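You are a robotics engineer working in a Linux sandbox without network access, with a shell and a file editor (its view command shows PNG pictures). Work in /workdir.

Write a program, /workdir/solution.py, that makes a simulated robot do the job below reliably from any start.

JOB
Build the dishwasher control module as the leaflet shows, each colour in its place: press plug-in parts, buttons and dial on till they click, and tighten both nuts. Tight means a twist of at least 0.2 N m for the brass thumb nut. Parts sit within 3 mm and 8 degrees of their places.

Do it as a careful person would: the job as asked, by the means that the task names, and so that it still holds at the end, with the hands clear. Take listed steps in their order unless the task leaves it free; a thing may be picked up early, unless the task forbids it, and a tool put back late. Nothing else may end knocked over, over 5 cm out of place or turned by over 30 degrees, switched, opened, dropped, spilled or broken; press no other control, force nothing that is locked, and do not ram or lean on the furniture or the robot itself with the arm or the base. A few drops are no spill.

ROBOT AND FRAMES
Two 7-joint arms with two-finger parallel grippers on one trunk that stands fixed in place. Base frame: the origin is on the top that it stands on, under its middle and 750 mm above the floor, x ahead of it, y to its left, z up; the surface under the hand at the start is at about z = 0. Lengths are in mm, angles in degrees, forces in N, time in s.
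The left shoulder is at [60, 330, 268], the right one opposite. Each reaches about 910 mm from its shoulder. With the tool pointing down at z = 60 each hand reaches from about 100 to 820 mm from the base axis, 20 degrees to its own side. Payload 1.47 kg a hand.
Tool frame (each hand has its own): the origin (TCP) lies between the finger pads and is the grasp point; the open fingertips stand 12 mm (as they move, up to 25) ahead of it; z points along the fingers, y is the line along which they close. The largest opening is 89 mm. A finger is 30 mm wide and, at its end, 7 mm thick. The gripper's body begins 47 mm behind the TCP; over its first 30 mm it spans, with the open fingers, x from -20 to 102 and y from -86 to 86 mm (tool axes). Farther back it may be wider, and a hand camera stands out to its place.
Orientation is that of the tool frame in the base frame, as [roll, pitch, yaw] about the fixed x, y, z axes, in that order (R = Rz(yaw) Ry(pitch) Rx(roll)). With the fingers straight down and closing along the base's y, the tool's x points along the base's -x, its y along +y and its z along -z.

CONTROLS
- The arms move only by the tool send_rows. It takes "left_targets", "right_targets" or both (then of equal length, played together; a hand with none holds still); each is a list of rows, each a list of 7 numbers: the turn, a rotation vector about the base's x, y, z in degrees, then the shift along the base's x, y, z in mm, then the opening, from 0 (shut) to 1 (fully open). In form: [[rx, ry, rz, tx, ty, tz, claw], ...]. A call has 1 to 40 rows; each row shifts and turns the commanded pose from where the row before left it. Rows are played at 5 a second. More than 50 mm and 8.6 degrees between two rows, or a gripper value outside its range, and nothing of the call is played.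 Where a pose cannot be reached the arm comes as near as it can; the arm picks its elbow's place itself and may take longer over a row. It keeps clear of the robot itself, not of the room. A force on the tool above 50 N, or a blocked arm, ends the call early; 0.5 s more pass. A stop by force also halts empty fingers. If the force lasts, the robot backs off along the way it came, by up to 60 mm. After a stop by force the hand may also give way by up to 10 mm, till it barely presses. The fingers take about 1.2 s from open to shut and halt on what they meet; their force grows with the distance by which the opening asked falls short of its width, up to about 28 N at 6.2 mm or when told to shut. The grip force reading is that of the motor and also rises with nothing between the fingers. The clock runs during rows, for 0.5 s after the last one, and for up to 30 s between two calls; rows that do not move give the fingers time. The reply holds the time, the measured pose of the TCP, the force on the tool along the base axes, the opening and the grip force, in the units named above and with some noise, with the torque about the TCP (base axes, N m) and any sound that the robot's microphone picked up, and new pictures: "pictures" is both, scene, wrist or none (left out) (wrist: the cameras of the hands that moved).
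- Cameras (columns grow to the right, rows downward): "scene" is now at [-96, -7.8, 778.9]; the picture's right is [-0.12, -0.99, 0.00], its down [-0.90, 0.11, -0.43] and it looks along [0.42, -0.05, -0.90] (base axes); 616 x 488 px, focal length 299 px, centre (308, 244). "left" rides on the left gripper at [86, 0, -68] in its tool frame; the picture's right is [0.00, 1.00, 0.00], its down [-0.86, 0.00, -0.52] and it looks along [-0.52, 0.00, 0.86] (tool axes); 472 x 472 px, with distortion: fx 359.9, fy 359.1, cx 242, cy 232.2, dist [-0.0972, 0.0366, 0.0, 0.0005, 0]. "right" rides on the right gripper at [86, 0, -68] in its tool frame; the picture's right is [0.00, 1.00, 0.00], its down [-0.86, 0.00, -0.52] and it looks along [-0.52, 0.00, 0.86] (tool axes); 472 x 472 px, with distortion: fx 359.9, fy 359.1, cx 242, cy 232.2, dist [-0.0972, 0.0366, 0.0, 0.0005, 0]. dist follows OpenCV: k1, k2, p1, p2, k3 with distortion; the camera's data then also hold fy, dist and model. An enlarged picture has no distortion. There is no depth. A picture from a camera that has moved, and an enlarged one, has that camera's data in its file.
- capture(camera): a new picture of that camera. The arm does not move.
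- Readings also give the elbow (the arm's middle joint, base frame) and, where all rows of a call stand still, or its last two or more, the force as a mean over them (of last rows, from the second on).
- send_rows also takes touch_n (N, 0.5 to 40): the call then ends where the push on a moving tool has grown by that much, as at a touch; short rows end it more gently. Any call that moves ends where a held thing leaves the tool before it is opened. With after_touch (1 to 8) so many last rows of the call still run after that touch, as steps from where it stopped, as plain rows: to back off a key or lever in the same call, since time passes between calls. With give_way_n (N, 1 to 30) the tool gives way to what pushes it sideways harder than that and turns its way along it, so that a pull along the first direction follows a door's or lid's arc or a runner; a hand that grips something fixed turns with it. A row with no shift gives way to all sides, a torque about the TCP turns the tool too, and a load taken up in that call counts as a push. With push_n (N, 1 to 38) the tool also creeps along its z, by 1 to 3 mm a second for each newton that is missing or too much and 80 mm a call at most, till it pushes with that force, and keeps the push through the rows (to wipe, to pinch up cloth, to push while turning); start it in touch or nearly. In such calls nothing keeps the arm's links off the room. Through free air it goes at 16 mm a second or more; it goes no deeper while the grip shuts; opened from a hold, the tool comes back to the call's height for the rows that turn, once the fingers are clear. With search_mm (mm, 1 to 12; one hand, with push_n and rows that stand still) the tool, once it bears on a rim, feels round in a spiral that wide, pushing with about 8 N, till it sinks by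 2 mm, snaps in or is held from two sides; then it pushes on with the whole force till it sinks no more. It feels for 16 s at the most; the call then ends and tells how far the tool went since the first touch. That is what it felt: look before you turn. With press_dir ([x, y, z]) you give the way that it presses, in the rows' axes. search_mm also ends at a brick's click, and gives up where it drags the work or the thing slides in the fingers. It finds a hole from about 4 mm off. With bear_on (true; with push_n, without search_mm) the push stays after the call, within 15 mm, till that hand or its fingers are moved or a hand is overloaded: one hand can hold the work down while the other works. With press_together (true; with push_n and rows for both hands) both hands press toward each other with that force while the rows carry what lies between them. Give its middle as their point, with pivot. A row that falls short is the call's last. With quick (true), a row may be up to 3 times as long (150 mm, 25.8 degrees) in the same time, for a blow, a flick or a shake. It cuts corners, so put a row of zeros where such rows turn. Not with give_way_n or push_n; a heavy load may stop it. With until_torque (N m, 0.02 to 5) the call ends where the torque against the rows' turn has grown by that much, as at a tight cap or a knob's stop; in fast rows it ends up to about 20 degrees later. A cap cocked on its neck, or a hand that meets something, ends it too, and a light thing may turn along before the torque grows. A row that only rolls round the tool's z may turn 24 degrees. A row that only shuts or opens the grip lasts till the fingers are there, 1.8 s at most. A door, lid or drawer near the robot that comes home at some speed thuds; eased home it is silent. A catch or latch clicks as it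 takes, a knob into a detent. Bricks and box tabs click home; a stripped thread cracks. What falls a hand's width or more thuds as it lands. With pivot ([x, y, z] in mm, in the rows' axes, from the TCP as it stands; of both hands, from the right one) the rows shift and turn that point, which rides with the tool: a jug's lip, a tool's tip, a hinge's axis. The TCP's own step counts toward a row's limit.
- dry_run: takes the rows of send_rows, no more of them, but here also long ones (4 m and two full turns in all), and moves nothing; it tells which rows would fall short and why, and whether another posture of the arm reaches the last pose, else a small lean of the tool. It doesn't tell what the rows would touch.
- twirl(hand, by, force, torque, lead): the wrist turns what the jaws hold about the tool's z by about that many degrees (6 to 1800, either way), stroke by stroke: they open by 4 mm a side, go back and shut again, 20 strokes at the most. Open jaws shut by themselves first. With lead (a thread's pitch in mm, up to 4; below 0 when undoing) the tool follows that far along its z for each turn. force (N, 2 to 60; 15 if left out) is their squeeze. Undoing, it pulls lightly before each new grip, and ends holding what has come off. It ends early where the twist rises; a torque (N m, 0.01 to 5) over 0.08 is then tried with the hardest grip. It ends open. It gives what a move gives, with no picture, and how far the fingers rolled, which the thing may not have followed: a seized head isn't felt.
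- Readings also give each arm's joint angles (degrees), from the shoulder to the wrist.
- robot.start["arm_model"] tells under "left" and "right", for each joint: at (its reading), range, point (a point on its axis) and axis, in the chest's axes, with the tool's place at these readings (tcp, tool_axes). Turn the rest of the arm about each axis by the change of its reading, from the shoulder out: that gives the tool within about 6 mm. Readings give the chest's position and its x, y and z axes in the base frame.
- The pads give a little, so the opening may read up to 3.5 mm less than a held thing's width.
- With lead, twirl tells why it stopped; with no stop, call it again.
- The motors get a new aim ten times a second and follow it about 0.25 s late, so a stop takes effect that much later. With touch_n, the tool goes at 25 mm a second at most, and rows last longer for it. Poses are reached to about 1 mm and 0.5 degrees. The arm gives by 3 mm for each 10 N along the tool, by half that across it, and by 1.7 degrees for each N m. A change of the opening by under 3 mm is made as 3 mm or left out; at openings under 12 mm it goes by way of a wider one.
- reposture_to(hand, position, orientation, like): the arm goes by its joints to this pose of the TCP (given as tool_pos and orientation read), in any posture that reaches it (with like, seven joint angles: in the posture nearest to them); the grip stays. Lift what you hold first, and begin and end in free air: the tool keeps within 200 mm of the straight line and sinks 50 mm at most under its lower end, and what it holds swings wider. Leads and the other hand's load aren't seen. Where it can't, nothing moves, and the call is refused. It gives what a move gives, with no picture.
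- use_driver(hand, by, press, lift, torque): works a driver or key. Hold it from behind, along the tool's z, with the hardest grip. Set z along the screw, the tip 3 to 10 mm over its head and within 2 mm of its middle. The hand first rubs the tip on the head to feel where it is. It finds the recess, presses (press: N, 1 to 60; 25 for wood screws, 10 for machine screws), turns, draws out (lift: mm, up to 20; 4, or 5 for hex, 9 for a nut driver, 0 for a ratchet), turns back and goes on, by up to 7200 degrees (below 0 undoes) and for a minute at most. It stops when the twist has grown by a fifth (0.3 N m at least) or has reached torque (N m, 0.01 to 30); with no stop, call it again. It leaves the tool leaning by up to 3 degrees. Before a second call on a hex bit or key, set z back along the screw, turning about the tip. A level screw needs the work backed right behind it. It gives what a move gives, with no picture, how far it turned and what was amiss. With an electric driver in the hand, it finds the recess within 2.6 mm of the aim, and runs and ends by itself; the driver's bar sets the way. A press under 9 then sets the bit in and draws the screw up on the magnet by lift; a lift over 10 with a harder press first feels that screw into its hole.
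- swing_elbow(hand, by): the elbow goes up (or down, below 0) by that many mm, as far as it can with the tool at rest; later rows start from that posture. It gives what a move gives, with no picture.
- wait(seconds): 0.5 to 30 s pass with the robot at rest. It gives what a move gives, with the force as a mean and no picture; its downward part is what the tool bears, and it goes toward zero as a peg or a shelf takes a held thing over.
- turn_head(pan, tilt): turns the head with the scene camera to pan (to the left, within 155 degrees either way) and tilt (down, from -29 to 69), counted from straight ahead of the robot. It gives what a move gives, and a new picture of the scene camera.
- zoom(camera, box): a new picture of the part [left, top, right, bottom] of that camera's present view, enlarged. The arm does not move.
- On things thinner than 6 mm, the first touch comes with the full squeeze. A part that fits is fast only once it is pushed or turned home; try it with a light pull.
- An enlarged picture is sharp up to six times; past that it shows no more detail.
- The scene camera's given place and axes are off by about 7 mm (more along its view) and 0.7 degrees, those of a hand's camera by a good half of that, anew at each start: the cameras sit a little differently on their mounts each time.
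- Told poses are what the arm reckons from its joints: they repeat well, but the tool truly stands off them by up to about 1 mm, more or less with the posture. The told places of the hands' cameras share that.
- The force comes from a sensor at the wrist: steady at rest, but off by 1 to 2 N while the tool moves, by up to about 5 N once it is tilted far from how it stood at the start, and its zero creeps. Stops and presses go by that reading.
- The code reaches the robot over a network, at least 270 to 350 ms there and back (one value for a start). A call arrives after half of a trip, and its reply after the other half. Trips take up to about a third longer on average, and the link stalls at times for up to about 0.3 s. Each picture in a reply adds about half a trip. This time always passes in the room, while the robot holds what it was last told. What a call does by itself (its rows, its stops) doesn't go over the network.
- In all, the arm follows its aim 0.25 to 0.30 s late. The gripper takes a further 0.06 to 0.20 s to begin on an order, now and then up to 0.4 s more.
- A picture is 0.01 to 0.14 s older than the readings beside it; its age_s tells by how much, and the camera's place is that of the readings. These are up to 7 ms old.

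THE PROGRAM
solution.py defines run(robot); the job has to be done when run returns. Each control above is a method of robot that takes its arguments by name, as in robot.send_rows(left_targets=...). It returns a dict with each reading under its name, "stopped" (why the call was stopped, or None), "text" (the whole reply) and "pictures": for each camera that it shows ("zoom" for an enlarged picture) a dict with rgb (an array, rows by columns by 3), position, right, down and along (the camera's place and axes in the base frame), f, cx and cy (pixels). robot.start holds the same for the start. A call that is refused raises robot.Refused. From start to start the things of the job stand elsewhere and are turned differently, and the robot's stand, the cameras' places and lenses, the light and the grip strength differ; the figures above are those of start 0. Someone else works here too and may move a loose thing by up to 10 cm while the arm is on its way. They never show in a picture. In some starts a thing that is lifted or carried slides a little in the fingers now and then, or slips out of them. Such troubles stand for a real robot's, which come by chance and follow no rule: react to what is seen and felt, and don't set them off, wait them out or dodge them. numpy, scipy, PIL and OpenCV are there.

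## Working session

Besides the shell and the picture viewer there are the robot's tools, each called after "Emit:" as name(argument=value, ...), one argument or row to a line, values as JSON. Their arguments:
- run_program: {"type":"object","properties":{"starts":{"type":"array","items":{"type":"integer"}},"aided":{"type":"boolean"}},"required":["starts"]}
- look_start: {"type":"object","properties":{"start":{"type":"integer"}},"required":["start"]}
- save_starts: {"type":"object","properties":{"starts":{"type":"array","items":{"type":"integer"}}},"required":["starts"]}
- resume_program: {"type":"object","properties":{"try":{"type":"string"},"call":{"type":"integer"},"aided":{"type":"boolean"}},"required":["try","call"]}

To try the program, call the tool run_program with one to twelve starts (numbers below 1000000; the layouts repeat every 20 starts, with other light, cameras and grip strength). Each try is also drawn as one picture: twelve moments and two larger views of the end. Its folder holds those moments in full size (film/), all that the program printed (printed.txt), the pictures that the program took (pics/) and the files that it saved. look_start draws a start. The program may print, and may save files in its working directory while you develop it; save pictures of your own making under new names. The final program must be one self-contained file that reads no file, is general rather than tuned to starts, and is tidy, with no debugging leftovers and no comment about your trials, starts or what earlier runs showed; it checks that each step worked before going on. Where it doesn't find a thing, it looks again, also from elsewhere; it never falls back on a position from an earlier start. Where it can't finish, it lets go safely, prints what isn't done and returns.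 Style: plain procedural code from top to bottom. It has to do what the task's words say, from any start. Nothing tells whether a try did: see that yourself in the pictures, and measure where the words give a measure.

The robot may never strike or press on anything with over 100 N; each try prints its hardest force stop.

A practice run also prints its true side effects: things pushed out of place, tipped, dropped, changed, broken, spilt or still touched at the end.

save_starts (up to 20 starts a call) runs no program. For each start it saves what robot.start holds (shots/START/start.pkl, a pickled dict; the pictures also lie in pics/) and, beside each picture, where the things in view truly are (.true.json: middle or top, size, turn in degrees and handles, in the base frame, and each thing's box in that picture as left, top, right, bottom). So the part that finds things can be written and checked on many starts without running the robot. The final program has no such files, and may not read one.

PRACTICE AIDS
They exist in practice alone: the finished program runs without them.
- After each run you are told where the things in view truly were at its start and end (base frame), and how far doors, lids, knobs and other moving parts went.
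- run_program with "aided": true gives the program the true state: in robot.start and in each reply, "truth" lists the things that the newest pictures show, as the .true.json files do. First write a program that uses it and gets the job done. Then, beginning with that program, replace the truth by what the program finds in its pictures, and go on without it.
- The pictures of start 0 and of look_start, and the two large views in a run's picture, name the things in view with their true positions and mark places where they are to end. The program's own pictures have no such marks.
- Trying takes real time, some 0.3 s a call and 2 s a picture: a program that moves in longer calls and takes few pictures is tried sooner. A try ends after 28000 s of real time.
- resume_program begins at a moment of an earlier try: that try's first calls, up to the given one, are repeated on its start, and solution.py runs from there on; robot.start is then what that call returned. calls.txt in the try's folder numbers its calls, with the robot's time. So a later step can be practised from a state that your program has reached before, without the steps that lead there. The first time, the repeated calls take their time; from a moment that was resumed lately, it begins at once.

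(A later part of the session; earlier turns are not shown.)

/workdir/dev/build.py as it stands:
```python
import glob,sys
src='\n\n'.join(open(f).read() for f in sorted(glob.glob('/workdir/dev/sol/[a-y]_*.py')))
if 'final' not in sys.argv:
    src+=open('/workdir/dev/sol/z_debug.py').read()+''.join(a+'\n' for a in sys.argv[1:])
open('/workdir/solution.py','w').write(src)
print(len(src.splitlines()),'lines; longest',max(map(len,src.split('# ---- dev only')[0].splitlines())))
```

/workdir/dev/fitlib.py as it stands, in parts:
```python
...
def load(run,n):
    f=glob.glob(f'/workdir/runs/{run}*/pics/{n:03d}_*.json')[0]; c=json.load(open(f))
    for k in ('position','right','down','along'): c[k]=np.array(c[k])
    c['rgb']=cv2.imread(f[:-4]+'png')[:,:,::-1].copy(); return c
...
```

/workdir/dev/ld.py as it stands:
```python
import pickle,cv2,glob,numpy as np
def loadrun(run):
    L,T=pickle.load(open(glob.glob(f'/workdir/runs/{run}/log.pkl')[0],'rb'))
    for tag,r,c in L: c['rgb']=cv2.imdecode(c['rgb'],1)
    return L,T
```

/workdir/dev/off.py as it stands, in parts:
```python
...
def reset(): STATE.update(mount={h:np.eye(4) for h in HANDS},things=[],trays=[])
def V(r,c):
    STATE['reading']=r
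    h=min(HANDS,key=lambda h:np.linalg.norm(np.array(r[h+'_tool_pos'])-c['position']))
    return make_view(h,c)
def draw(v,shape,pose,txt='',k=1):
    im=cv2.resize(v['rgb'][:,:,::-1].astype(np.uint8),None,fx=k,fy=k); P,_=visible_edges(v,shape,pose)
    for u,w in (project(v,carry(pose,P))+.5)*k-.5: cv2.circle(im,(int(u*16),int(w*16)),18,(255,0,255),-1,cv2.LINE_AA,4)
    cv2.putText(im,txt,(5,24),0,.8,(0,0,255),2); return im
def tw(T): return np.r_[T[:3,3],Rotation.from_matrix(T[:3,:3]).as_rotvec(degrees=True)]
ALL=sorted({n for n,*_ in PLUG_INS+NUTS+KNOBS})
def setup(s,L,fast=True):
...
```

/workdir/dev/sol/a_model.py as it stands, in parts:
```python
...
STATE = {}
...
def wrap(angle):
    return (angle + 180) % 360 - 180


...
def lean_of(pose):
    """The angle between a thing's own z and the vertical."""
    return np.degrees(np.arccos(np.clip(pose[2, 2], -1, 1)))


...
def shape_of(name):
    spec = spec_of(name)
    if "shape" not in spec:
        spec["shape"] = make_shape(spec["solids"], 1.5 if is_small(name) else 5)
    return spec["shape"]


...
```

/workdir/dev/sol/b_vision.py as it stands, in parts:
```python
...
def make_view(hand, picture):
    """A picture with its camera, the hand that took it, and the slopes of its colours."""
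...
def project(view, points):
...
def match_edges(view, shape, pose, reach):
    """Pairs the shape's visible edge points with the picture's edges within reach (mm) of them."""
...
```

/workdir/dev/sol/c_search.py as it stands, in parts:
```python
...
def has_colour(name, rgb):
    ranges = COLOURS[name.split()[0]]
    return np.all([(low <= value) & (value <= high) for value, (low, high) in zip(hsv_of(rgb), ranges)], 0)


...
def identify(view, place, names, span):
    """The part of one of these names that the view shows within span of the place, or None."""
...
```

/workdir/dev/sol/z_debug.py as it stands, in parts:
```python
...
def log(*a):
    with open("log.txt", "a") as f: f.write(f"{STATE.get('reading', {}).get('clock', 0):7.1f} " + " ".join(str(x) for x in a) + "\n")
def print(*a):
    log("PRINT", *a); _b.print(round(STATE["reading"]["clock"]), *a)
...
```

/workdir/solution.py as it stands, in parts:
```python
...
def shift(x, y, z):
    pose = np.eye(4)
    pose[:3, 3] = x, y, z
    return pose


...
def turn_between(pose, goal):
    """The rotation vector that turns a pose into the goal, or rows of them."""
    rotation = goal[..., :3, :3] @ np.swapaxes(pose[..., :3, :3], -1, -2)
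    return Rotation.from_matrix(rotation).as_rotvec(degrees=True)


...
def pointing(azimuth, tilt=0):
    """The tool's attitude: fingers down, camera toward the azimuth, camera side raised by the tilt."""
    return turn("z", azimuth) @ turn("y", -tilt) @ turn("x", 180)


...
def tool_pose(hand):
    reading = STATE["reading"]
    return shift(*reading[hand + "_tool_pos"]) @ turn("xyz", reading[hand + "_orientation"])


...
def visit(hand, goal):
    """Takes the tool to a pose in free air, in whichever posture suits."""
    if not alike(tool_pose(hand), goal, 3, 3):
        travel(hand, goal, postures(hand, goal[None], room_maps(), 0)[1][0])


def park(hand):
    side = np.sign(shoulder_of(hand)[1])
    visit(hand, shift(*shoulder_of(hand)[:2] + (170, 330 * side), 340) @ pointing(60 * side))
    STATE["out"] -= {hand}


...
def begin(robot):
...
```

```bash
cd /workdir && cat > dev/lg.sh <<'E'
#!/bin/bash
# lg.sh RUN from to : compact log between robot times
awk -v a=$2 -v b=$3 '$1>=a && $1<=b' /workdir/runs/$1/log.txt | grep -v "capture\| zoom " | sed 's/ like\[[^]]*\] o/ o/; s/STOP stopped in row \([0-9]*\) ([a-z]* hand): the force on the tool changed.*/TOUCH\1/; s/  */ /g; s/ ([0-9.]*s)//; s/'"'"'//g; s/ Tz-\?0.0[0-2]\? / /' | cut -c1-${4:-170}
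E
chmod +x dev/lg.sh; dev/lg.sh 015_start4 0 440 | grep -v " send \| repo " | head -90
```

```text
 2.9 == ROUND (board, 0, 0, 18)
 30.5 find_large unit [167.8 59.4 -0.3] yaw77.3 lean0.0
 53.8 calibrate left q0.62 [170.5 59.8 0. ] yaw77.2 lean0.0 mount [-1. -0.6 2.8 0.2 -0.1 0. ]
 53.8 calibrate left q0.62 [170.5 59.8 -0. ] yaw77.2 lean0.0 mount [-1. -0.6 2.8 0.2 -0.1 0. ]
 53.8 calibrate left q0.62 [170.5 59.8 -0. ] yaw77.2 lean0.0 mount [-1. -0.6 2.8 0.2 -0.1 0. ]
 82.7 calibrate right q0.59 [170.3 59.4 0. ] yaw77.2 lean0.0 mount [-0.6 -1.3 2.5 -0.3 -0.2 0. ]
 82.7 calibrate right q0.59 [170.3 59.4 -0. ] yaw77.2 lean0.0 mount [-0.5 -1.4 2.5 -0.3 -0.2 0.1]
 82.7 calibrate right q0.59 [170.3 59.4 -0. ] yaw77.1 lean0.0 mount [-0.4 -1.4 2.5 -0.3 -0.2 0.1]
 82.7 find_large board [201.7 440.2 8.7] yaw-90.3 lean0.0
 82.7 find_large fascia [ 220.8 -323.7 7.4] yaw-92.1 lean0.0
 110.0 identify [368 338] -> white plug q0.91 [367.3 338.1 14.2] yaw164.1 lean90.1
 110.0 identify [348 374] -> yellow plug q0.88 [347.8 376.4 17.1] yaw91.2 lean0.5
 110.0 identify [300 386] -> fuse q0.68 [299.8 388.6 17.1] yaw0.0 lean0.8
 110.0 identify [300 334] -> fuse q0.70 [299.9 336.7 17.1] yaw-0.0 lean1.2
 110.0 identify [118 330] -> display q0.62 [123.3 326.2 12.9] yaw89.8 lean117.5
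 120.7 identify [308 554] -> None
 120.7 identify [318 546] -> None
 120.7 identify [428 410] -> blue plug q0.87 [429.2 412.2 6. ] yaw146.3 lean89.2
 120.7 identify [284 622] -> relay q0.89 [283.1 624.6 8.1] yaw125.6 lean89.6
 120.7 identify [298 494] -> relay q0.79 [299.4 492.1 19.1] yaw89.5 lean0.7
 120.7 identify [300 440] -> relay q0.78 [299.3 440. 18.9] yaw90.2 lean0.6
 120.7 identify [300 564] -> None
 120.7 identify [348 468] -> buzzer q0.85 [347.5 469.9 16.5] yaw-0.0 lean0.4
 120.7 identify [292 610] -> nut q0.57 [288.3 620. 15.5] yaw-138.3 lean72.5
 120.7 identify [328 538] -> None
 120.7 identify [358 458] -> None
 120.7 identify [296 552] -> None
 120.7 identify [334 526] -> None
 138.8 identify [ 326 -302] -> green cap q0.83 [ 327.9 -301.7 14.6] yaw0.0 lean0.3
 138.8 identify [ 324 -404] -> blue cap q0.85 [ 324.2 -405.8 14.6] yaw-0.0 lean0.4
 138.8 identify [ 362 -428] -> dial q0.67 [ 361.6 -429.3 17.3] yaw0.0 lean1.5
 138.8 identify [ 326 -354] -> red cap q0.79 [ 326.1 -353.8 14.6] yaw0.0 lean0.4
 138.8 identify [ 126 -332] -> None
 146.0 identify [ 328 -252] -> nut q0.70 [ 328.8 -251.7 15.5] yaw-0.0 lean0.3
 146.0 identify [380 -98] -> None
 146.0 identify [ 320 -110] -> white cap q0.76 [ 319.4 -112. 7.8] yaw1.4 lean8.3
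 146.0 plan_grip board cost 13.3 left fit gap6 [208.2 440.2 45.3] az-0 t-15.0
 157.9 measure_unit [170.3 59.9 -0. ] yaw77.2 lean0.0
 157.9 plan_grip board cost 10.5 left fit gap6 [208.2 440.2 45.3] az-0 t-15.0
 163.0 look_again board q0.63 [201.6 440. 8.1] yaw-90.2 lean0.1
 163.0 plan_grip board cost 9.4 left fit gap6 [208. 440. 44.7] az-0 t-14.9
 184.5 check_hold board q0.53 [-1.2 0. -0.1 0.2 0.2 -0. ] slid q0.59 [-0.7 -0. -0.7 0.2 1.2 -0.1]
 184.5 seated_tool [162.6 61.5 54.7] az167 t-15.2
 197.9 add_to_unit DONE (board, 0, 0, 18) clicked False
 199.8 == ROUND (relay, -72, 42, 22)
 199.8 plan_grip relay cost 0.9 left fit gap5 [299.3 440. 41.2] az-90 t0.0
 203.2 identify [299. 440.] -> relay q0.84 [299.3 439.8 19.3] yaw90.3 lean0.2
 203.2 plan_grip relay cost 0.0 left fit gap5 [299.3 439.8 41.7] az-90 t0.0
 219.0 seated_tool [113.4 -1.6 55.3] az257 t0.0
 220.7 check_hold relay q0.66 [-0.2 -0. -0. -0. 0. -0. ] slid q0.69 [-0.1 -0.1 -0.5 -0. 8.4 -0. ]
 220.7 check_seat relay q0.56 [-0.5 -0.4 -0.2]
 220.7 seated_tool [113.5 -2.4 55.2] az257 t0.0
 250.2 add_to_unit DONE (relay, -72, 42, 22) clicked True
 252.2 == ROUND (relay, -38, 42, 22)
 252.2 plan_grip relay cost 1.5 left fit gap5 [299.4 492.1 41.3] az90 t0.0
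 259.8 identify [299. 492.] -> relay q0.84 [299.3 492.4 19.3] yaw89.8 lean0.8
 259.8 plan_grip relay cost 0.0 left fit gap5 [299.3 492.4 41.5] az90 t0.0
 280.0 seated_tool [121.3 31.9 54.3] az257 t0.7
 281.7 check_hold relay q0.58 [-0.5 -0.1 -0. 0. 0. -0. ] slid q0.62 [-0.7 -0.1 0.1 0. 2.2 -0. ]
 281.7 check_seat relay q0.67 [ 1.2 0.6 -0.1]
 281.7 seated_tool [120.8 32.7 54.3] az257 t0.7
 311.6 add_to_unit DONE (relay, -38, 42, 22) clicked True
 313.5 == ROUND (relay, -4, 42, 22)
 313.5 plan_grip relay cost 100.0
 313.5 plan_grip nut cost 100.0
 313.5 PRINT Setback: the relay cant be reached
 313.5 == ROUND (relay, -4, 42, 22)
 345.7 find_large unit [169.8 60.5 -0.2] yaw77.1 lean0.0
 345.7 find_large fascia [ 220.8 -323.8 8.1] yaw-92.0 lean0.0
 359.8 identify [350 364] -> None
 359.8 identify [376 326] -> None
 364.5 identify [324 542] -> None
 364.5 identify [314 552] -> None
 364.5 identify [306 562] -> None
 364.5 identify [332 532] -> None
 364.5 identify [358 460] -> None
 364.5 identify [276 630] -> relay q0.86 [283.1 624.5 8. ] yaw125.4 lean89.4
 364.5 plan_grip relay cost 100.0
 364.5 plan_grip nut cost 100.0
 364.5 PRINT Setback: the relay cant be reached
 364.5 == ROUND (relay, -4, 42, 22)
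 394.3 find_large unit [170.8 60.9 0.5] yaw77.1 lean0.0
 394.3 find_large fascia [ 220.2 -323.8 7.5] yaw-92.1 lean0.0
 394.3 identify [380 -98] -> None
 394.3 identify [380 -86] -> None
 394.3 identify [ 388 -108] -> None
 394.3 identify [368 -98] -> None
 394.3 identify [392 -96] -> None
 394.3 identify [580 -96] -> None
 394.3 identify [582 26] -> None
```

```bash
cd /workdir && cat >> dev/off.py <<'E'
def pics(run):
    out=[]
    with open(f'/workdir/runs/{run}/pics.pkl','rb') as f:
        while True:
            try: out.append(pickle.load(f))
            except EOFError: return {p[0]:p for p in out}
def view_of(p):
    n,cam,r,c,st=p; STATE.update(st); STATE['reading']=r
    c=dict(c,rgb=cv2.imdecode(c['rgb'],1)); return make_view(cam,c)
def plain(v,txt='',size=None):
    im=v['rgb'][:,:,::-1].astype(np.uint8).copy(); cv2.putText(im,txt,(5,30),0,1,(0,0,255),2)
    return cv2.resize(im,(size,size),interpolation=cv2.INTER_AREA) if size else im
def grid(ims,cols,size=300,out='/workdir/dev/s1.png'):
    ims=[cv2.resize(i,(size,size),interpolation=cv2.INTER_AREA) for i in ims]; ims+=[0*ims[0]]*(-len(ims)%cols)
    cv2.imwrite(out,np.vstack([np.hstack(ims[k:k+cols]) for k in range(0,len(ims),cols)]))
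def idlog(run):
    import re; out=[]; n=None
    for l in open(f'/workdir/runs/{run}/log.txt'):
        m=re.search(r'#(\d+) zoom',l)
        if m: n=int(m[1])
        m=re.search(r'identify \[([^]]*)\] -> (.*) \(',l)
        if m: out.append((n,np.array(m[1].split(),float),m[2]))
    return out
E
python3 - <<'E'
exec(open('/workdir/dev/off.py').read())
ims=[]
P=pics('015_start4')
for n,pl,res in idlog('015_start4')[:27]:
    if any(np.linalg.norm(pl-q)<3 for q in [(118,330),(308,554),(318,546),(292,610),(380,-98),(320,-110)]): ims.append(plain(view_of(P[n]),f'{n} {res[:12]}'))
P=pics('015_start13')
for n,pl,res in idlog('015_start13'):
    if any(np.linalg.norm(pl-q)<3 for q in [(382,-590),(424,-282)]): ims.append(plain(view_of(P[n]),f'{n} {res[:12]}'))
grid(ims,4,330)
E
```

```text
(no output)
```

View /workdir/dev/s1.png

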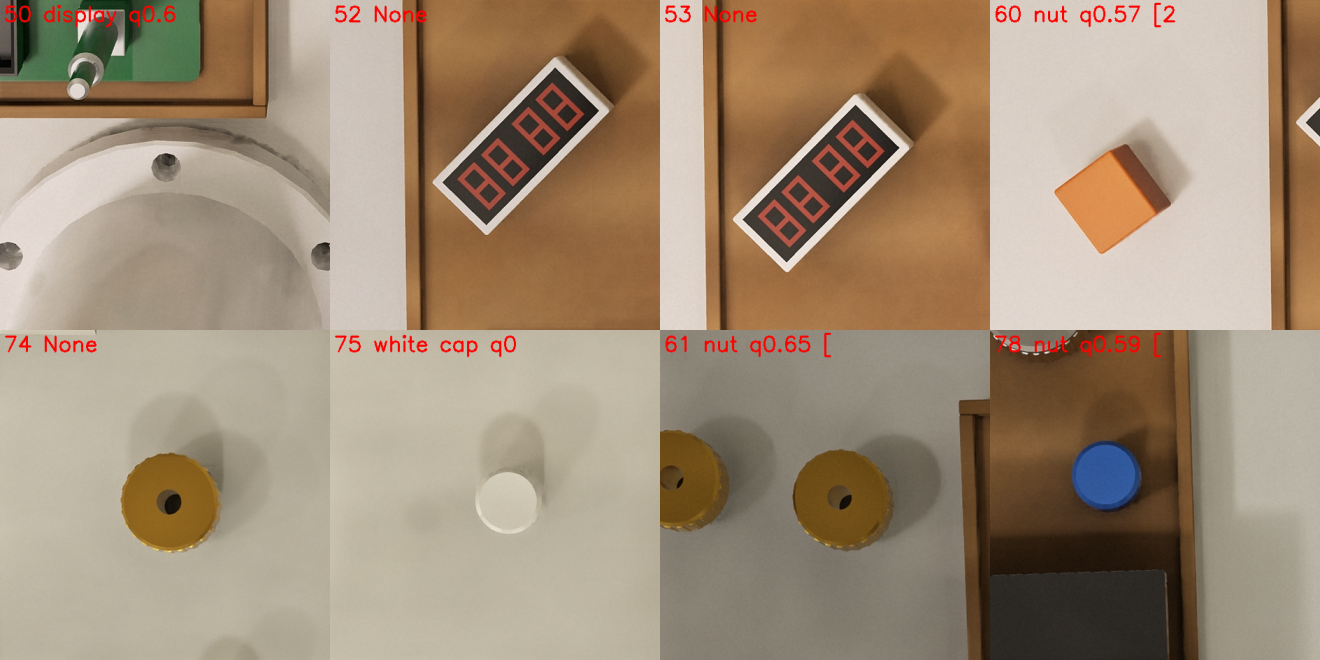

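```bash
cd /workdir && cat dev/ld.py; python3 - <<'E'
exec(open('/workdir/dev/off.py').read())
L,T=loadrun('012_start3'); print(Counter(str(t)[:12] for t,r,c in L).most_common(8)); print(T[3]); print([t for t,r,c in L][10:16])
import json
for s in range(20):
    names={}
    for cam in ('scene','left','right'):
        for t in json.load(open(f'shots/{s}/pics/000_{cam}.true.json')):
            if isinstance(t,dict) and any(k in t['name'] for k in ('relay ','plug','fuse','buzzer','display','nut','cap','dial','in relay')) and 'board' != t['name'][-5:]: names[str(t.get('centre'))]=t['name']
    print(s,len(names),end='; ')
E
```

```text
import pickle,cv2,glob,numpy as np
def loadrun(run):
    L,T=pickle.load(open(glob.glob(f'/workdir/runs/{run}/log.pkl')[0],'rb'))
    for tag,r,c in L: c['rgb']=cv2.imdecode(c['rgb'],1)
    return L,T
[("('far', {'na", 13), ("('near', {'n", 12), ('survey', 6), ('calib', 4), ('start', 3)]
{'name': 'plug-in relay', 'centre': [314.0, 463.0, 8.0], 'size': [20.0, 16.0, 22.0], 'yaw': 164.0, 'tilt': 90, 'foot_top_z': [0.0, 16.0]}
['survey', ('far', {'name': 'plug-in relay', 'centre': [349.0, 342.0, 19.0], 'size': [20.0, 16.0, 22.0], 'yaw': -90.0, 'tilt': 0, 'foot_top_z': [8.0, 30.0]}), ('far', {'name': 'plug-in relay', 'centre': [477.0, 303.0, 8.0], 'size': [20.0, 16.0, 22.0], 'yaw': -97.0, 'tilt': 90, 'foot_top_z': [0.0, 16.0]}), ('far', {'name': 'round board fuse', 'centre': [333.0, 252.0, 14.0], 'size': [12.0, 12.0, 18.0], 'yaw': 28.0, 'tilt': 90, 'foot_top_z': [8.0, 20.0]}), ('far', {'name': 'round board fuse', 'centre': [371.0, 198.0, 14.0], 'size': [12.0, 12.0, 18.0], 'yaw': 118.0, 'tilt': 90, 'foot_top_z': [8.0, 20.0]}), ('far', {'name': 'timer display', 'centre': [386.0, 381.0, 19.0], 'size': [46.0, 20.0, 22.0], 'yaw': 83.0, 'tilt': 0, 'foot_top_z':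 [8.0, 30.0]})]
0 0; 1 0; 2 0; 3 0; 4 0; 5 0; 6 0; 7 0; 8 0; 9 0; 10 0; 11 0; 12 0; 13 0; 14 0; 15 0; 16 0; 17 0; 18 0; 19 0; 
```

```bash
cd /workdir && cat > dev/t21.py <<'E'
exec(open('/workdir/dev/off.py').read())
def nm(n):
    for k in ('relay','fuse','buzzer','display','nut','dial'):
        if k in n: return k
    if 'plug' in n: return n.split()[0]+' plug'
    if 'cap' in n: return n.split()[0]+' cap'
def feats(v,th):
    name,pose=th['name'],th['pose']; pr=match_edges(v,shape_of(name),pose,.8)
    good=pr['strength']*np.exp(-(pr['miss']/max(.6*pr['scale'],1.2))**2)
    off=pr['pixels']-project(v,pose[:3,3]); ang=np.degrees(np.arctan2(off[:,1],off[:,0]))
    # outline points only
    hull=cv2.convexHull(pr['pixels'].astype(np.float32)); d=np.array([cv2.pointPolygonTest(hull,tuple(map(float,p)),True) for p in pr['pixels']]); o=d<1.5*pr['scale']
    sec=lambda m,w:min((good[m&(np.abs(wrap(ang-a))<w)].mean() if (m&(np.abs(wrap(ang-a))<w)).any() else 0) for a in range(0,360,30))
    m=np.zeros(v['rgb'].shape[:2],np.uint8); cv2.fillConvexPoly(m,hull.astype(np.int32),1); k=int(2*pr['scale'])|1
    inner=cv2.erode(m,np.ones((k,k)))>0; ring=(cv2.dilate(m,np.ones((3*k,3*k)))>0)&~(cv2.dilate(m,np.ones((k,k)))>0)
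    c=has_colour(name,v['rgb'])
    return [th['quality'],good[o].mean(),sec(o|True,45),sec(o,45),c[inner].mean(),c[ring].mean()]
out=[]; rng=np.random.default_rng(int(sys.argv[1]))
for s in range(int(sys.argv[1]),10,2):
    L,T=loadrun(f'012_start{s}'); reset(); D=setup(s,L); STATE['trays']=[dict(name='tray',pose=p) for p in D['trays']]
    for k,(tag,r,c) in enumerate(L):
        if tag[0]=='far' and nm(tag[1]['name']):
            v=V(r,c); t=tag[1]; cen=np.array(t['centre'])
            for j in range(4):
                a=rng.uniform(0,6.3); pl=cen[:2]+(rng.normal(0,2,2) if j==0 else rng.uniform(14,26)*np.array([np.cos(a),np.sin(a)]))
                names=ALL if j<2 else [n for n in ALL if n!=nm(t['name'])]
                th=identify(v,pl,names,8)
                if th:
                    ok=any(nm(u['name'])==th['name'] and 'centre' in u and np.linalg.norm(th['pose'][:3,3]-u['centre'])<3 for u in T)
                    out.append((s,k,j,ok,th['name'],lean_of(th['pose']),feats(v,th)))
                elif j==0: out.append((s,k,j,None,nm(t['name']),t['tilt'],[0]*6))
pickle.dump(out,open(f'/workdir/dev/t21_{sys.argv[1]}.pkl','wb'))
E
export OMP_NUM_THREADS=1 OPENBLAS_NUM_THREADS=1; time (python3 dev/t21.py 0 & python3 dev/t21.py 1; wait); cat > dev/t21b.py <<'E'
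import pickle,numpy as np
np.set_printoptions(precision=2,suppress=True,linewidth=200)
o=sum((pickle.load(open(f'/workdir/dev/t21_{k}.pkl','rb')) for k in (0,1)),[])
print('miss',[x[:6] for x in o if x[3] is None])
for n in sorted({x[4] for x in o}):
    F=np.array([x[6] for x in o if x[3] and x[4]==n]); print(f'{n:12}',len(F),'min',F.min(0) if len(F) else '','med',np.median(F,0) if len(F) else '')
B=[x for x in o if x[3] is False]; print(len(B))
for x in sorted(B,key=lambda x:-x[6][0])[:32]: print(x[:3],x[4],round(x[5]),np.array(x[6]))
E
python3 dev/t21b.py
```

```text
miss [(5, 14, 0, None, 'fuse', 90)]
blue cap     11 min [0.8  0.8  0.64 0.64 0.96 0.  ] med [0.87 0.87 0.8  0.8  1.   0.  ]
blue plug    11 min [0.78 0.77 0.69 0.67 0.77 0.  ] med [0.86 0.86 0.8  0.79 0.95 0.  ]
buzzer       10 min [0.78 0.78 0.6  0.45 0.86 0.  ] med [0.8  0.79 0.66 0.57 0.9  0.  ]
dial         3 min [0.65 0.66 0.48 0.46 0.97 0.  ] med [0.66 0.66 0.49 0.48 0.98 0.  ]
display      11 min [0.75 0.63 0.64 0.46 0.14 0.  ] med [0.84 0.78 0.77 0.67 0.2  1.  ]
fuse         22 min [0.66 0.61 0.47 0.42 0.58 0.  ] med [0.7  0.68 0.59 0.56 0.71 0.  ]
green cap    4 min [0.81 0.81 0.74 0.68 0.96 0.  ] med [0.87 0.87 0.79 0.78 0.96 0.  ]
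nut          22 min [0.6  0.56 0.43 0.41 0.92 0.  ] med [0.67 0.67 0.54 0.55 0.96 0.89]
red cap      3 min [0.8  0.8  0.66 0.66 0.99 0.  ] med [0.83 0.83 0.8  0.78 1.   0.  ]
relay        31 min [0.57 0.53 0.31 0.13 0.63 0.  ] med [0.79 0.79 0.7  0.68 0.97 0.87]
white cap    4 min [0.63 0.63 0.26 0.26 0.99 0.  ] med [0.83 0.83 0.68 0.67 1.   0.5 ]
white plug   15 min [0.69 0.74 0.   0.   0.92 0.  ] med [0.82 0.84 0.69 0.7  0.97 0.  ]
yellow plug  10 min [0.76 0.77 0.56 0.47 0.61 0.  ] med [0.8  0.8  0.69 0.67 0.93 0.  ]
91
(7, 21, 2) buzzer 96 [0.83 0.83 0.65 0.65 0.63 0.2 ]
(3, 19, 1) yellow plug 166 [0.76 0.85 0.54 0.66 1.   0.  ]
(9, 22, 1) buzzer 87 [0.75 0.75 0.55 0.55 0.58 0.2 ]
(2, 4, 0) dial 10 [0.73 0.73 0.47 0.47 1.   0.  ]
(2, 23, 2) red cap 89 [0.72 0.55 0.4  0.43 0.29 0.06]
(6, 17, 3) display 103 [0.71 0.73 0.07 0.08 1.   0.89]
(1, 7, 2) display 103 [0.71 0.72 0.   0.   1.   0.49]
(6, 4, 3) relay 89 [0.71 0.71 0.05 0.05 0.95 0.77]
(5, 7, 1) nut 9 [0.71 0.67 0.56 0.47 0.96 0.87]
(8, 22, 3) white cap 96 [0.71 0.46 0.24 0.24 1.   0.66]
(6, 17, 1) display 102 [0.69 0.7  0.06 0.07 0.86 0.59]
(7, 20, 2) display 91 [0.66 0.7  0.08 0.08 1.   0.67]
(7, 20, 1) display 91 [0.66 0.7  0.08 0.08 1.   0.67]
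(1, 21, 2) display 93 [0.66 0.7  0.05 0.05 1.   0.68]
(6, 25, 1) nut 79 [0.66 0.55 0.18 0.2  0.86 0.49]
(6, 25, 2) nut 79 [0.66 0.54 0.18 0.2  0.86 0.49]
(0, 21, 1) display 91 [0.66 0.7  0.07 0.07 1.   0.74]
(0, 11, 1) relay 106 [0.65 0.63 0.34 0.21 0.73 0.9 ]
(8, 18, 2) blue cap 71 [0.65 0.67 0.32 0.37 1.   0.2 ]
(6, 20, 1) relay 13 [0.65 0.65 0.2  0.2  0.66 0.87]
(5, 16, 3) buzzer 87 [0.65 0.66 0.31 0.33 0.56 0.35]
(2, 23, 3) white plug 155 [0.64 0.69 0.37 0.43 1.   0.65]
(8, 17, 2) white cap 90 [0.63 0.64 0.47 0.46 0.93 0.  ]
(4, 20, 3) relay 95 [0.63 0.61 0.12 0.08 1.   0.62]
(6, 9, 2) relay 101 [0.62 0.62 0.15 0.07 0.92 0.85]
(0, 4, 3) display 92 [0.62 0.66 0.06 0.07 1.   0.71]
(9, 5, 3) display 98 [0.62 0.66 0.07 0.07 1.   0.53]
(6, 4, 1) relay 102 [0.62 0.64 0.08 0.1  1.   0.98]
(5, 16, 2) relay 80 [0.61 0.7  0.31 0.41 0.72 0.29]
(4, 27, 1) white plug 85 [0.61 0.7  0.13 0.18 0.27 0.75]
(8, 21, 1) relay 12 [0.6  0.61 0.09 0.11 1.   1.  ]
(5, 17, 1) display 99 [0.6  0.65 0.04 0.05 0.88 0.57]
real	3m29.758s
user	6m52.813s
sys	0m0.230s
```

```bash
cd /workdir && python3 dev/build.py >/dev/null && cat >> solution.py <<'E'

def run(robot):
    begin(robot); park("left"); park("right")
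    def test(hand, goal):
        now = tool_pose(hand); move = np.r_[turn_between(now, goal), (goal - now)[:3, 3]]
        r = robot.dry_run(**{hand + "_targets": [[*map(float, move), .4]]})
        return r
    for hand, side in (("right", 1), ("left", -1)):
        visit(hand, shift(330, 100 * side, 128) @ pointing(0))
        for y in (330,):
          for z in (128, 45):
            for az in (180, 90, 0):
                for x in (300, 270, 240, 210, 180, 150):
                    r = test(hand, shift(x, y * side, z) @ pointing(az))
                    log(hand, "other", x, z, az, r["text"][:330].replace("\n", " "))
        visit(hand, shift(330, -200 * side, 128) @ pointing(0))
        if hand == "left": break
        for z in (128, 45):
            for az in (180, 90, 0):
                for x in (300, 270, 240, 210, 180):
                    r = test(hand, shift(x, -330 * side, z) @ pointing(az))
                    log(hand, "own", x, z, az, r["text"][:330].replace("\n", " "))
        for z in (128, 45):
            for az in (180, 90, 0):
                for x in (240, 210, 180, 150, 120, 90):
                    r = test(hand, shift(x, 0, z) @ pointing(az))
                    log(hand, "mast", x, z, az, r["text"][:330].replace("\n", " "))
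        break
E
```

```text
(no output)
```

Emit:
run_program(
  starts=[0],
)

```text
start 0: the program ran to its end; ended at 62 s after 112 calls; force stops 0; side effects: none; picture: runs/016_start0/film.png
truly, at the start (base frame, mm): control housing middle [261.0, -117.0, 30.0], turned 144.0 degrees; green circuit board middle [251.0, 290.0, 30.0], turned -90.0 degrees; control fascia middle [276.0, -477.0, 29.0], turned -88.0 degrees; plug-in relay middle [421.0, 462.0, 8.0], turned 74.0 degrees; plug-in relay middle [349.0, 342.0, 19.0], turned -90.0 degrees; plug-in relay middle [349.0, 290.0, 19.0], turned -90.0 degrees; round board fuse middle [344.0, 224.0, 14.0], turned -179.0 degrees; round board fuse middle [349.0, 186.0, 17.0], turned -90.0 degrees; timer display middle [364.0, 474.0, 11.0], turned -47.0 degrees; board buzzer middle [397.0, 320.0, 17.0], turned -90.0 degrees; white coding plug middle [397.0, 182.0, 17.0], turned -90.0 degrees; blue coding plug middle [157.0, 270.0, 6.0], turned -89.0 degrees; yellow coding plug middle [399.0, 239.0, 14.0], turned 139.0 degrees; brass thumb nut middle [420.0, -376.0, 16.0], turned -88.0 degrees; brass thumb nut middle [377.0, -441.0, 16.0], turned -90.0 degrees; blue button cap middle [384.0, -600.0, 15.0], turned 21.0 degrees
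truly, at the end (base frame, mm): control housing middle [261.0, -117.0, 30.0], turned 144.0 degrees; green circuit board middle [251.0, 290.0, 30.0], turned -90.0 degrees; control fascia middle [276.0, -477.0, 29.0], turned -88.0 degrees; plug-in relay middle [421.0, 462.0, 8.0], turned 74.0 degrees; plug-in relay middle [349.0, 342.0, 19.0], turned -90.0 degrees; plug-in relay middle [349.0, 290.0, 19.0], turned -90.0 degrees; round board fuse middle [344.0, 224.0, 14.0], turned -179.0 degrees; round board fuse middle [349.0, 186.0, 17.0], turned -90.0 degrees; timer display middle [364.0, 474.0, 11.0], turned -47.0 degrees; board buzzer middle [397.0, 320.0, 17.0], turned -90.0 degrees; white coding plug middle [397.0, 182.0, 17.0], turned -90.0 degrees; blue coding plug middle [157.0, 270.0, 6.0], turned -89.0 degrees; yellow coding plug middle [399.0, 239.0, 14.0], turned 139.0 degrees; brass thumb nut middle [420.0, -376.0, 16.0], turned -88.0 degrees; brass thumb nut middle [377.0, -441.0, 16.0], turned -90.0 degrees; blue button cap middle [384.0, -600.0, 15.0], turned 21.0 degrees
```

```bash
cd /workdir && grep -v "#" runs/016_start0/log.txt | head -8 | cut -c1-420
```

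```text
   20.3 right other 300 128 180 right hand would fall short: row 1 (row 1: joint 7 at its end (1 is at the shoulder); short by 54.0 mm and 42.0 degrees; another posture of the arm reaches the last pose)
   20.3 right other 270 128 180 right hand would fall short: row 1 (row 1: the arm would meet the robot's body; short by 60.0 mm and 46.0 degrees; another posture of the arm reaches the last pose)
   20.3 right other 240 128 180 right hand would fall short: row 1 (row 1: the arm would meet the other arm; short by 67.0 mm and 49.0 degrees; no clear posture reaches the last pose from here)
   20.3 right other 210 128 180 right hand would fall short: row 1 (row 1: the arm would meet the other arm; short by 82.0 mm and 56.0 degrees; no clear posture reaches the last pose from here)
   20.3 right other 180 128 180 right hand would fall short: row 1 (row 1: the arm would meet the other arm; short by 95.0 mm and 63.0 degrees; no clear posture reaches the last pose from here)
   20.3 right other 150 128 180 right hand would fall short: row 1 (row 1: the arm would meet the other arm; short by 115.0 mm and 71.0 degrees; no clear posture reaches the last pose from here)
   20.3 right other 300 128 90 every row is in reach
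   20.3 right other 270 128 90 every row is in reach
```

```bash
cd /workdir && grep -v "#" runs/016_start0/log.txt | python3 -c "
import sys,re,collections
T=collections.defaultdict(list)
for l in sys.stdin:
    p=l.split()
    s='ok' if 'every row' in l else ('alt' if 'another posture' in l else 'NO')+':'+(re.search(r'row 1: (?:the arm would meet )?([^;(]*)',l)[1][:14])+':'+re.search(r'short by ([\d.]+)',l)[1]
    T[(p[1],p[2],p[4],p[5])].append(p[3]+' '+s)
for k,v in T.items(): print(*k,'|',' | '.join(v))
"
```

```text
right other 128 180 | 300 alt:joint 7 at its:54.0 | 270 alt:the robot's bo:60.0 | 240 NO:the other arm:67.0 | 210 NO:the other arm:82.0 | 180 NO:the other arm:95.0 | 150 NO:the other arm:115.0
right other 128 90 | 300 ok | 270 ok | 240 ok | 210 NO:the other arm:66.0 | 180 NO:the other arm:100.0 | 150 NO:the other arm:126.0
right other 128 0 | 300 ok | 270 ok | 240 ok | 210 NO:the other arm:70.0 | 180 NO:the other arm:99.0 | 150 NO:the other arm:119.0
right other 45 180 | 300 alt:joint 7 at its:60.0 | 270 alt:the robot's bo:65.0 | 240 NO:the other arm:78.0 | 210 NO:the other arm:89.0 | 180 NO:the other arm:102.0 | 150 NO:the other arm:119.0
right other 45 90 | 300 ok | 270 ok | 240 ok | 210 NO:the other arm:55.0 | 180 NO:the other arm:98.0 | 150 NO:the other arm:125.0
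right other 45 0 | 300 ok | 270 ok | 240 ok | 210 NO:the other arm:45.0 | 180 NO:the other arm:88.0 | 150 NO:the other arm:115.0
right own 128 180 | 300 ok | 270 ok | 240 ok | 210 NO:the robot's bo:25.0 | 180 NO:the robot's bo:43.0
right own 128 90 | 300 ok | 270 ok | 240 ok | 210 NO:the robot's bo:9.0 | 180 NO:the robot's bo:32.0
right own 128 0 | 300 ok | 270 ok | 240 ok | 210 ok | 180 NO:the robot's bo:12.0
right own 45 180 | 300 ok | 270 ok | 240 NO:joint 4, 7 at :30.0 | 210 NO:joint 4, 7 at :51.0 | 180 NO:joint 4, 7 at :69.0
right own 45 90 | 300 ok | 270 ok | 240 ok | 210 NO:joint 2, 4 at :26.0 | 180 NO:joint 2, 4 at :54.0
right own 45 0 | 300 ok | 270 ok | 240 ok | 210 alt:joint 4 at its:31.0 | 180 NO:joint 2, 4 at :55.0
right mast 128 180 | 240 alt:the robot's bo:19.0 | 210 alt:the robot's bo:20.0 | 180 alt:the robot's bo:22.0 | 150 alt:joint 7 at its:25.0 | 120 alt:joint 2, 7 at :31.0 | 90 NO:joint 2, 7 at :39.0
right mast 128 90 | 240 ok | 210 ok | 180 ok | 150 ok | 120 ok | 90 ok
right mast 128 0 | 240 ok | 210 ok | 180 ok | 150 ok | 120 ok | 90 ok
right mast 45 180 | 240 alt:the robot's bo:20.0 | 210 alt:the robot's bo:22.0 | 180 alt:joint 7 at its:24.0 | 150 alt:joint 7 at its:31.0 | 120 alt:joint 7 at its:38.0 | 90 NO:joint 7 at its:48.0
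right mast 45 90 | 240 ok | 210 ok | 180 ok | 150 ok | 120 ok | 90 NO:the robot's bo:28.0
right mast 45 0 | 240 ok | 210 ok | 180 ok | 150 ok | 120 ok | 90 ok
```

```bash
cd /workdir && python3 - <<'E'
exec(open('/workdir/dev/off.py').read())
ims=[]
for run in ('015_start10','015_start4'):
    P=pics(run)
    for n,p in P.items():
        if p[4]['load'] and p[4]['load']['name']=='relay':
            v=view_of(p); ld=STATE['load']; pose=v['tool']@ld['hold']
            im=draw(v,shape_of('relay'),pose,f'{run[4:]} {n}',1); ims.append(im); print(run,n,im.shape,tw(ld['hold']))
grid(ims[:4],2,600)
E
```

```text
015_start10 110 (472, 472, 3) [ -0.35  -0.    22.23   0.   179.9   -0.48]
015_start10 153 (472, 472, 3) [  0.09   0.    22.66 179.68  -0.     0.25]
015_start10 213 (472, 472, 3) [  0.18   0.    22.23 179.55  -0.     0.34]
015_start4 109 (472, 472, 3) [ -0.64   0.    22.26  -0.   179.99   0.26]
015_start4 138 (472, 472, 3) [  0.02   0.    21.27 179.63  -0.     1.11]
```

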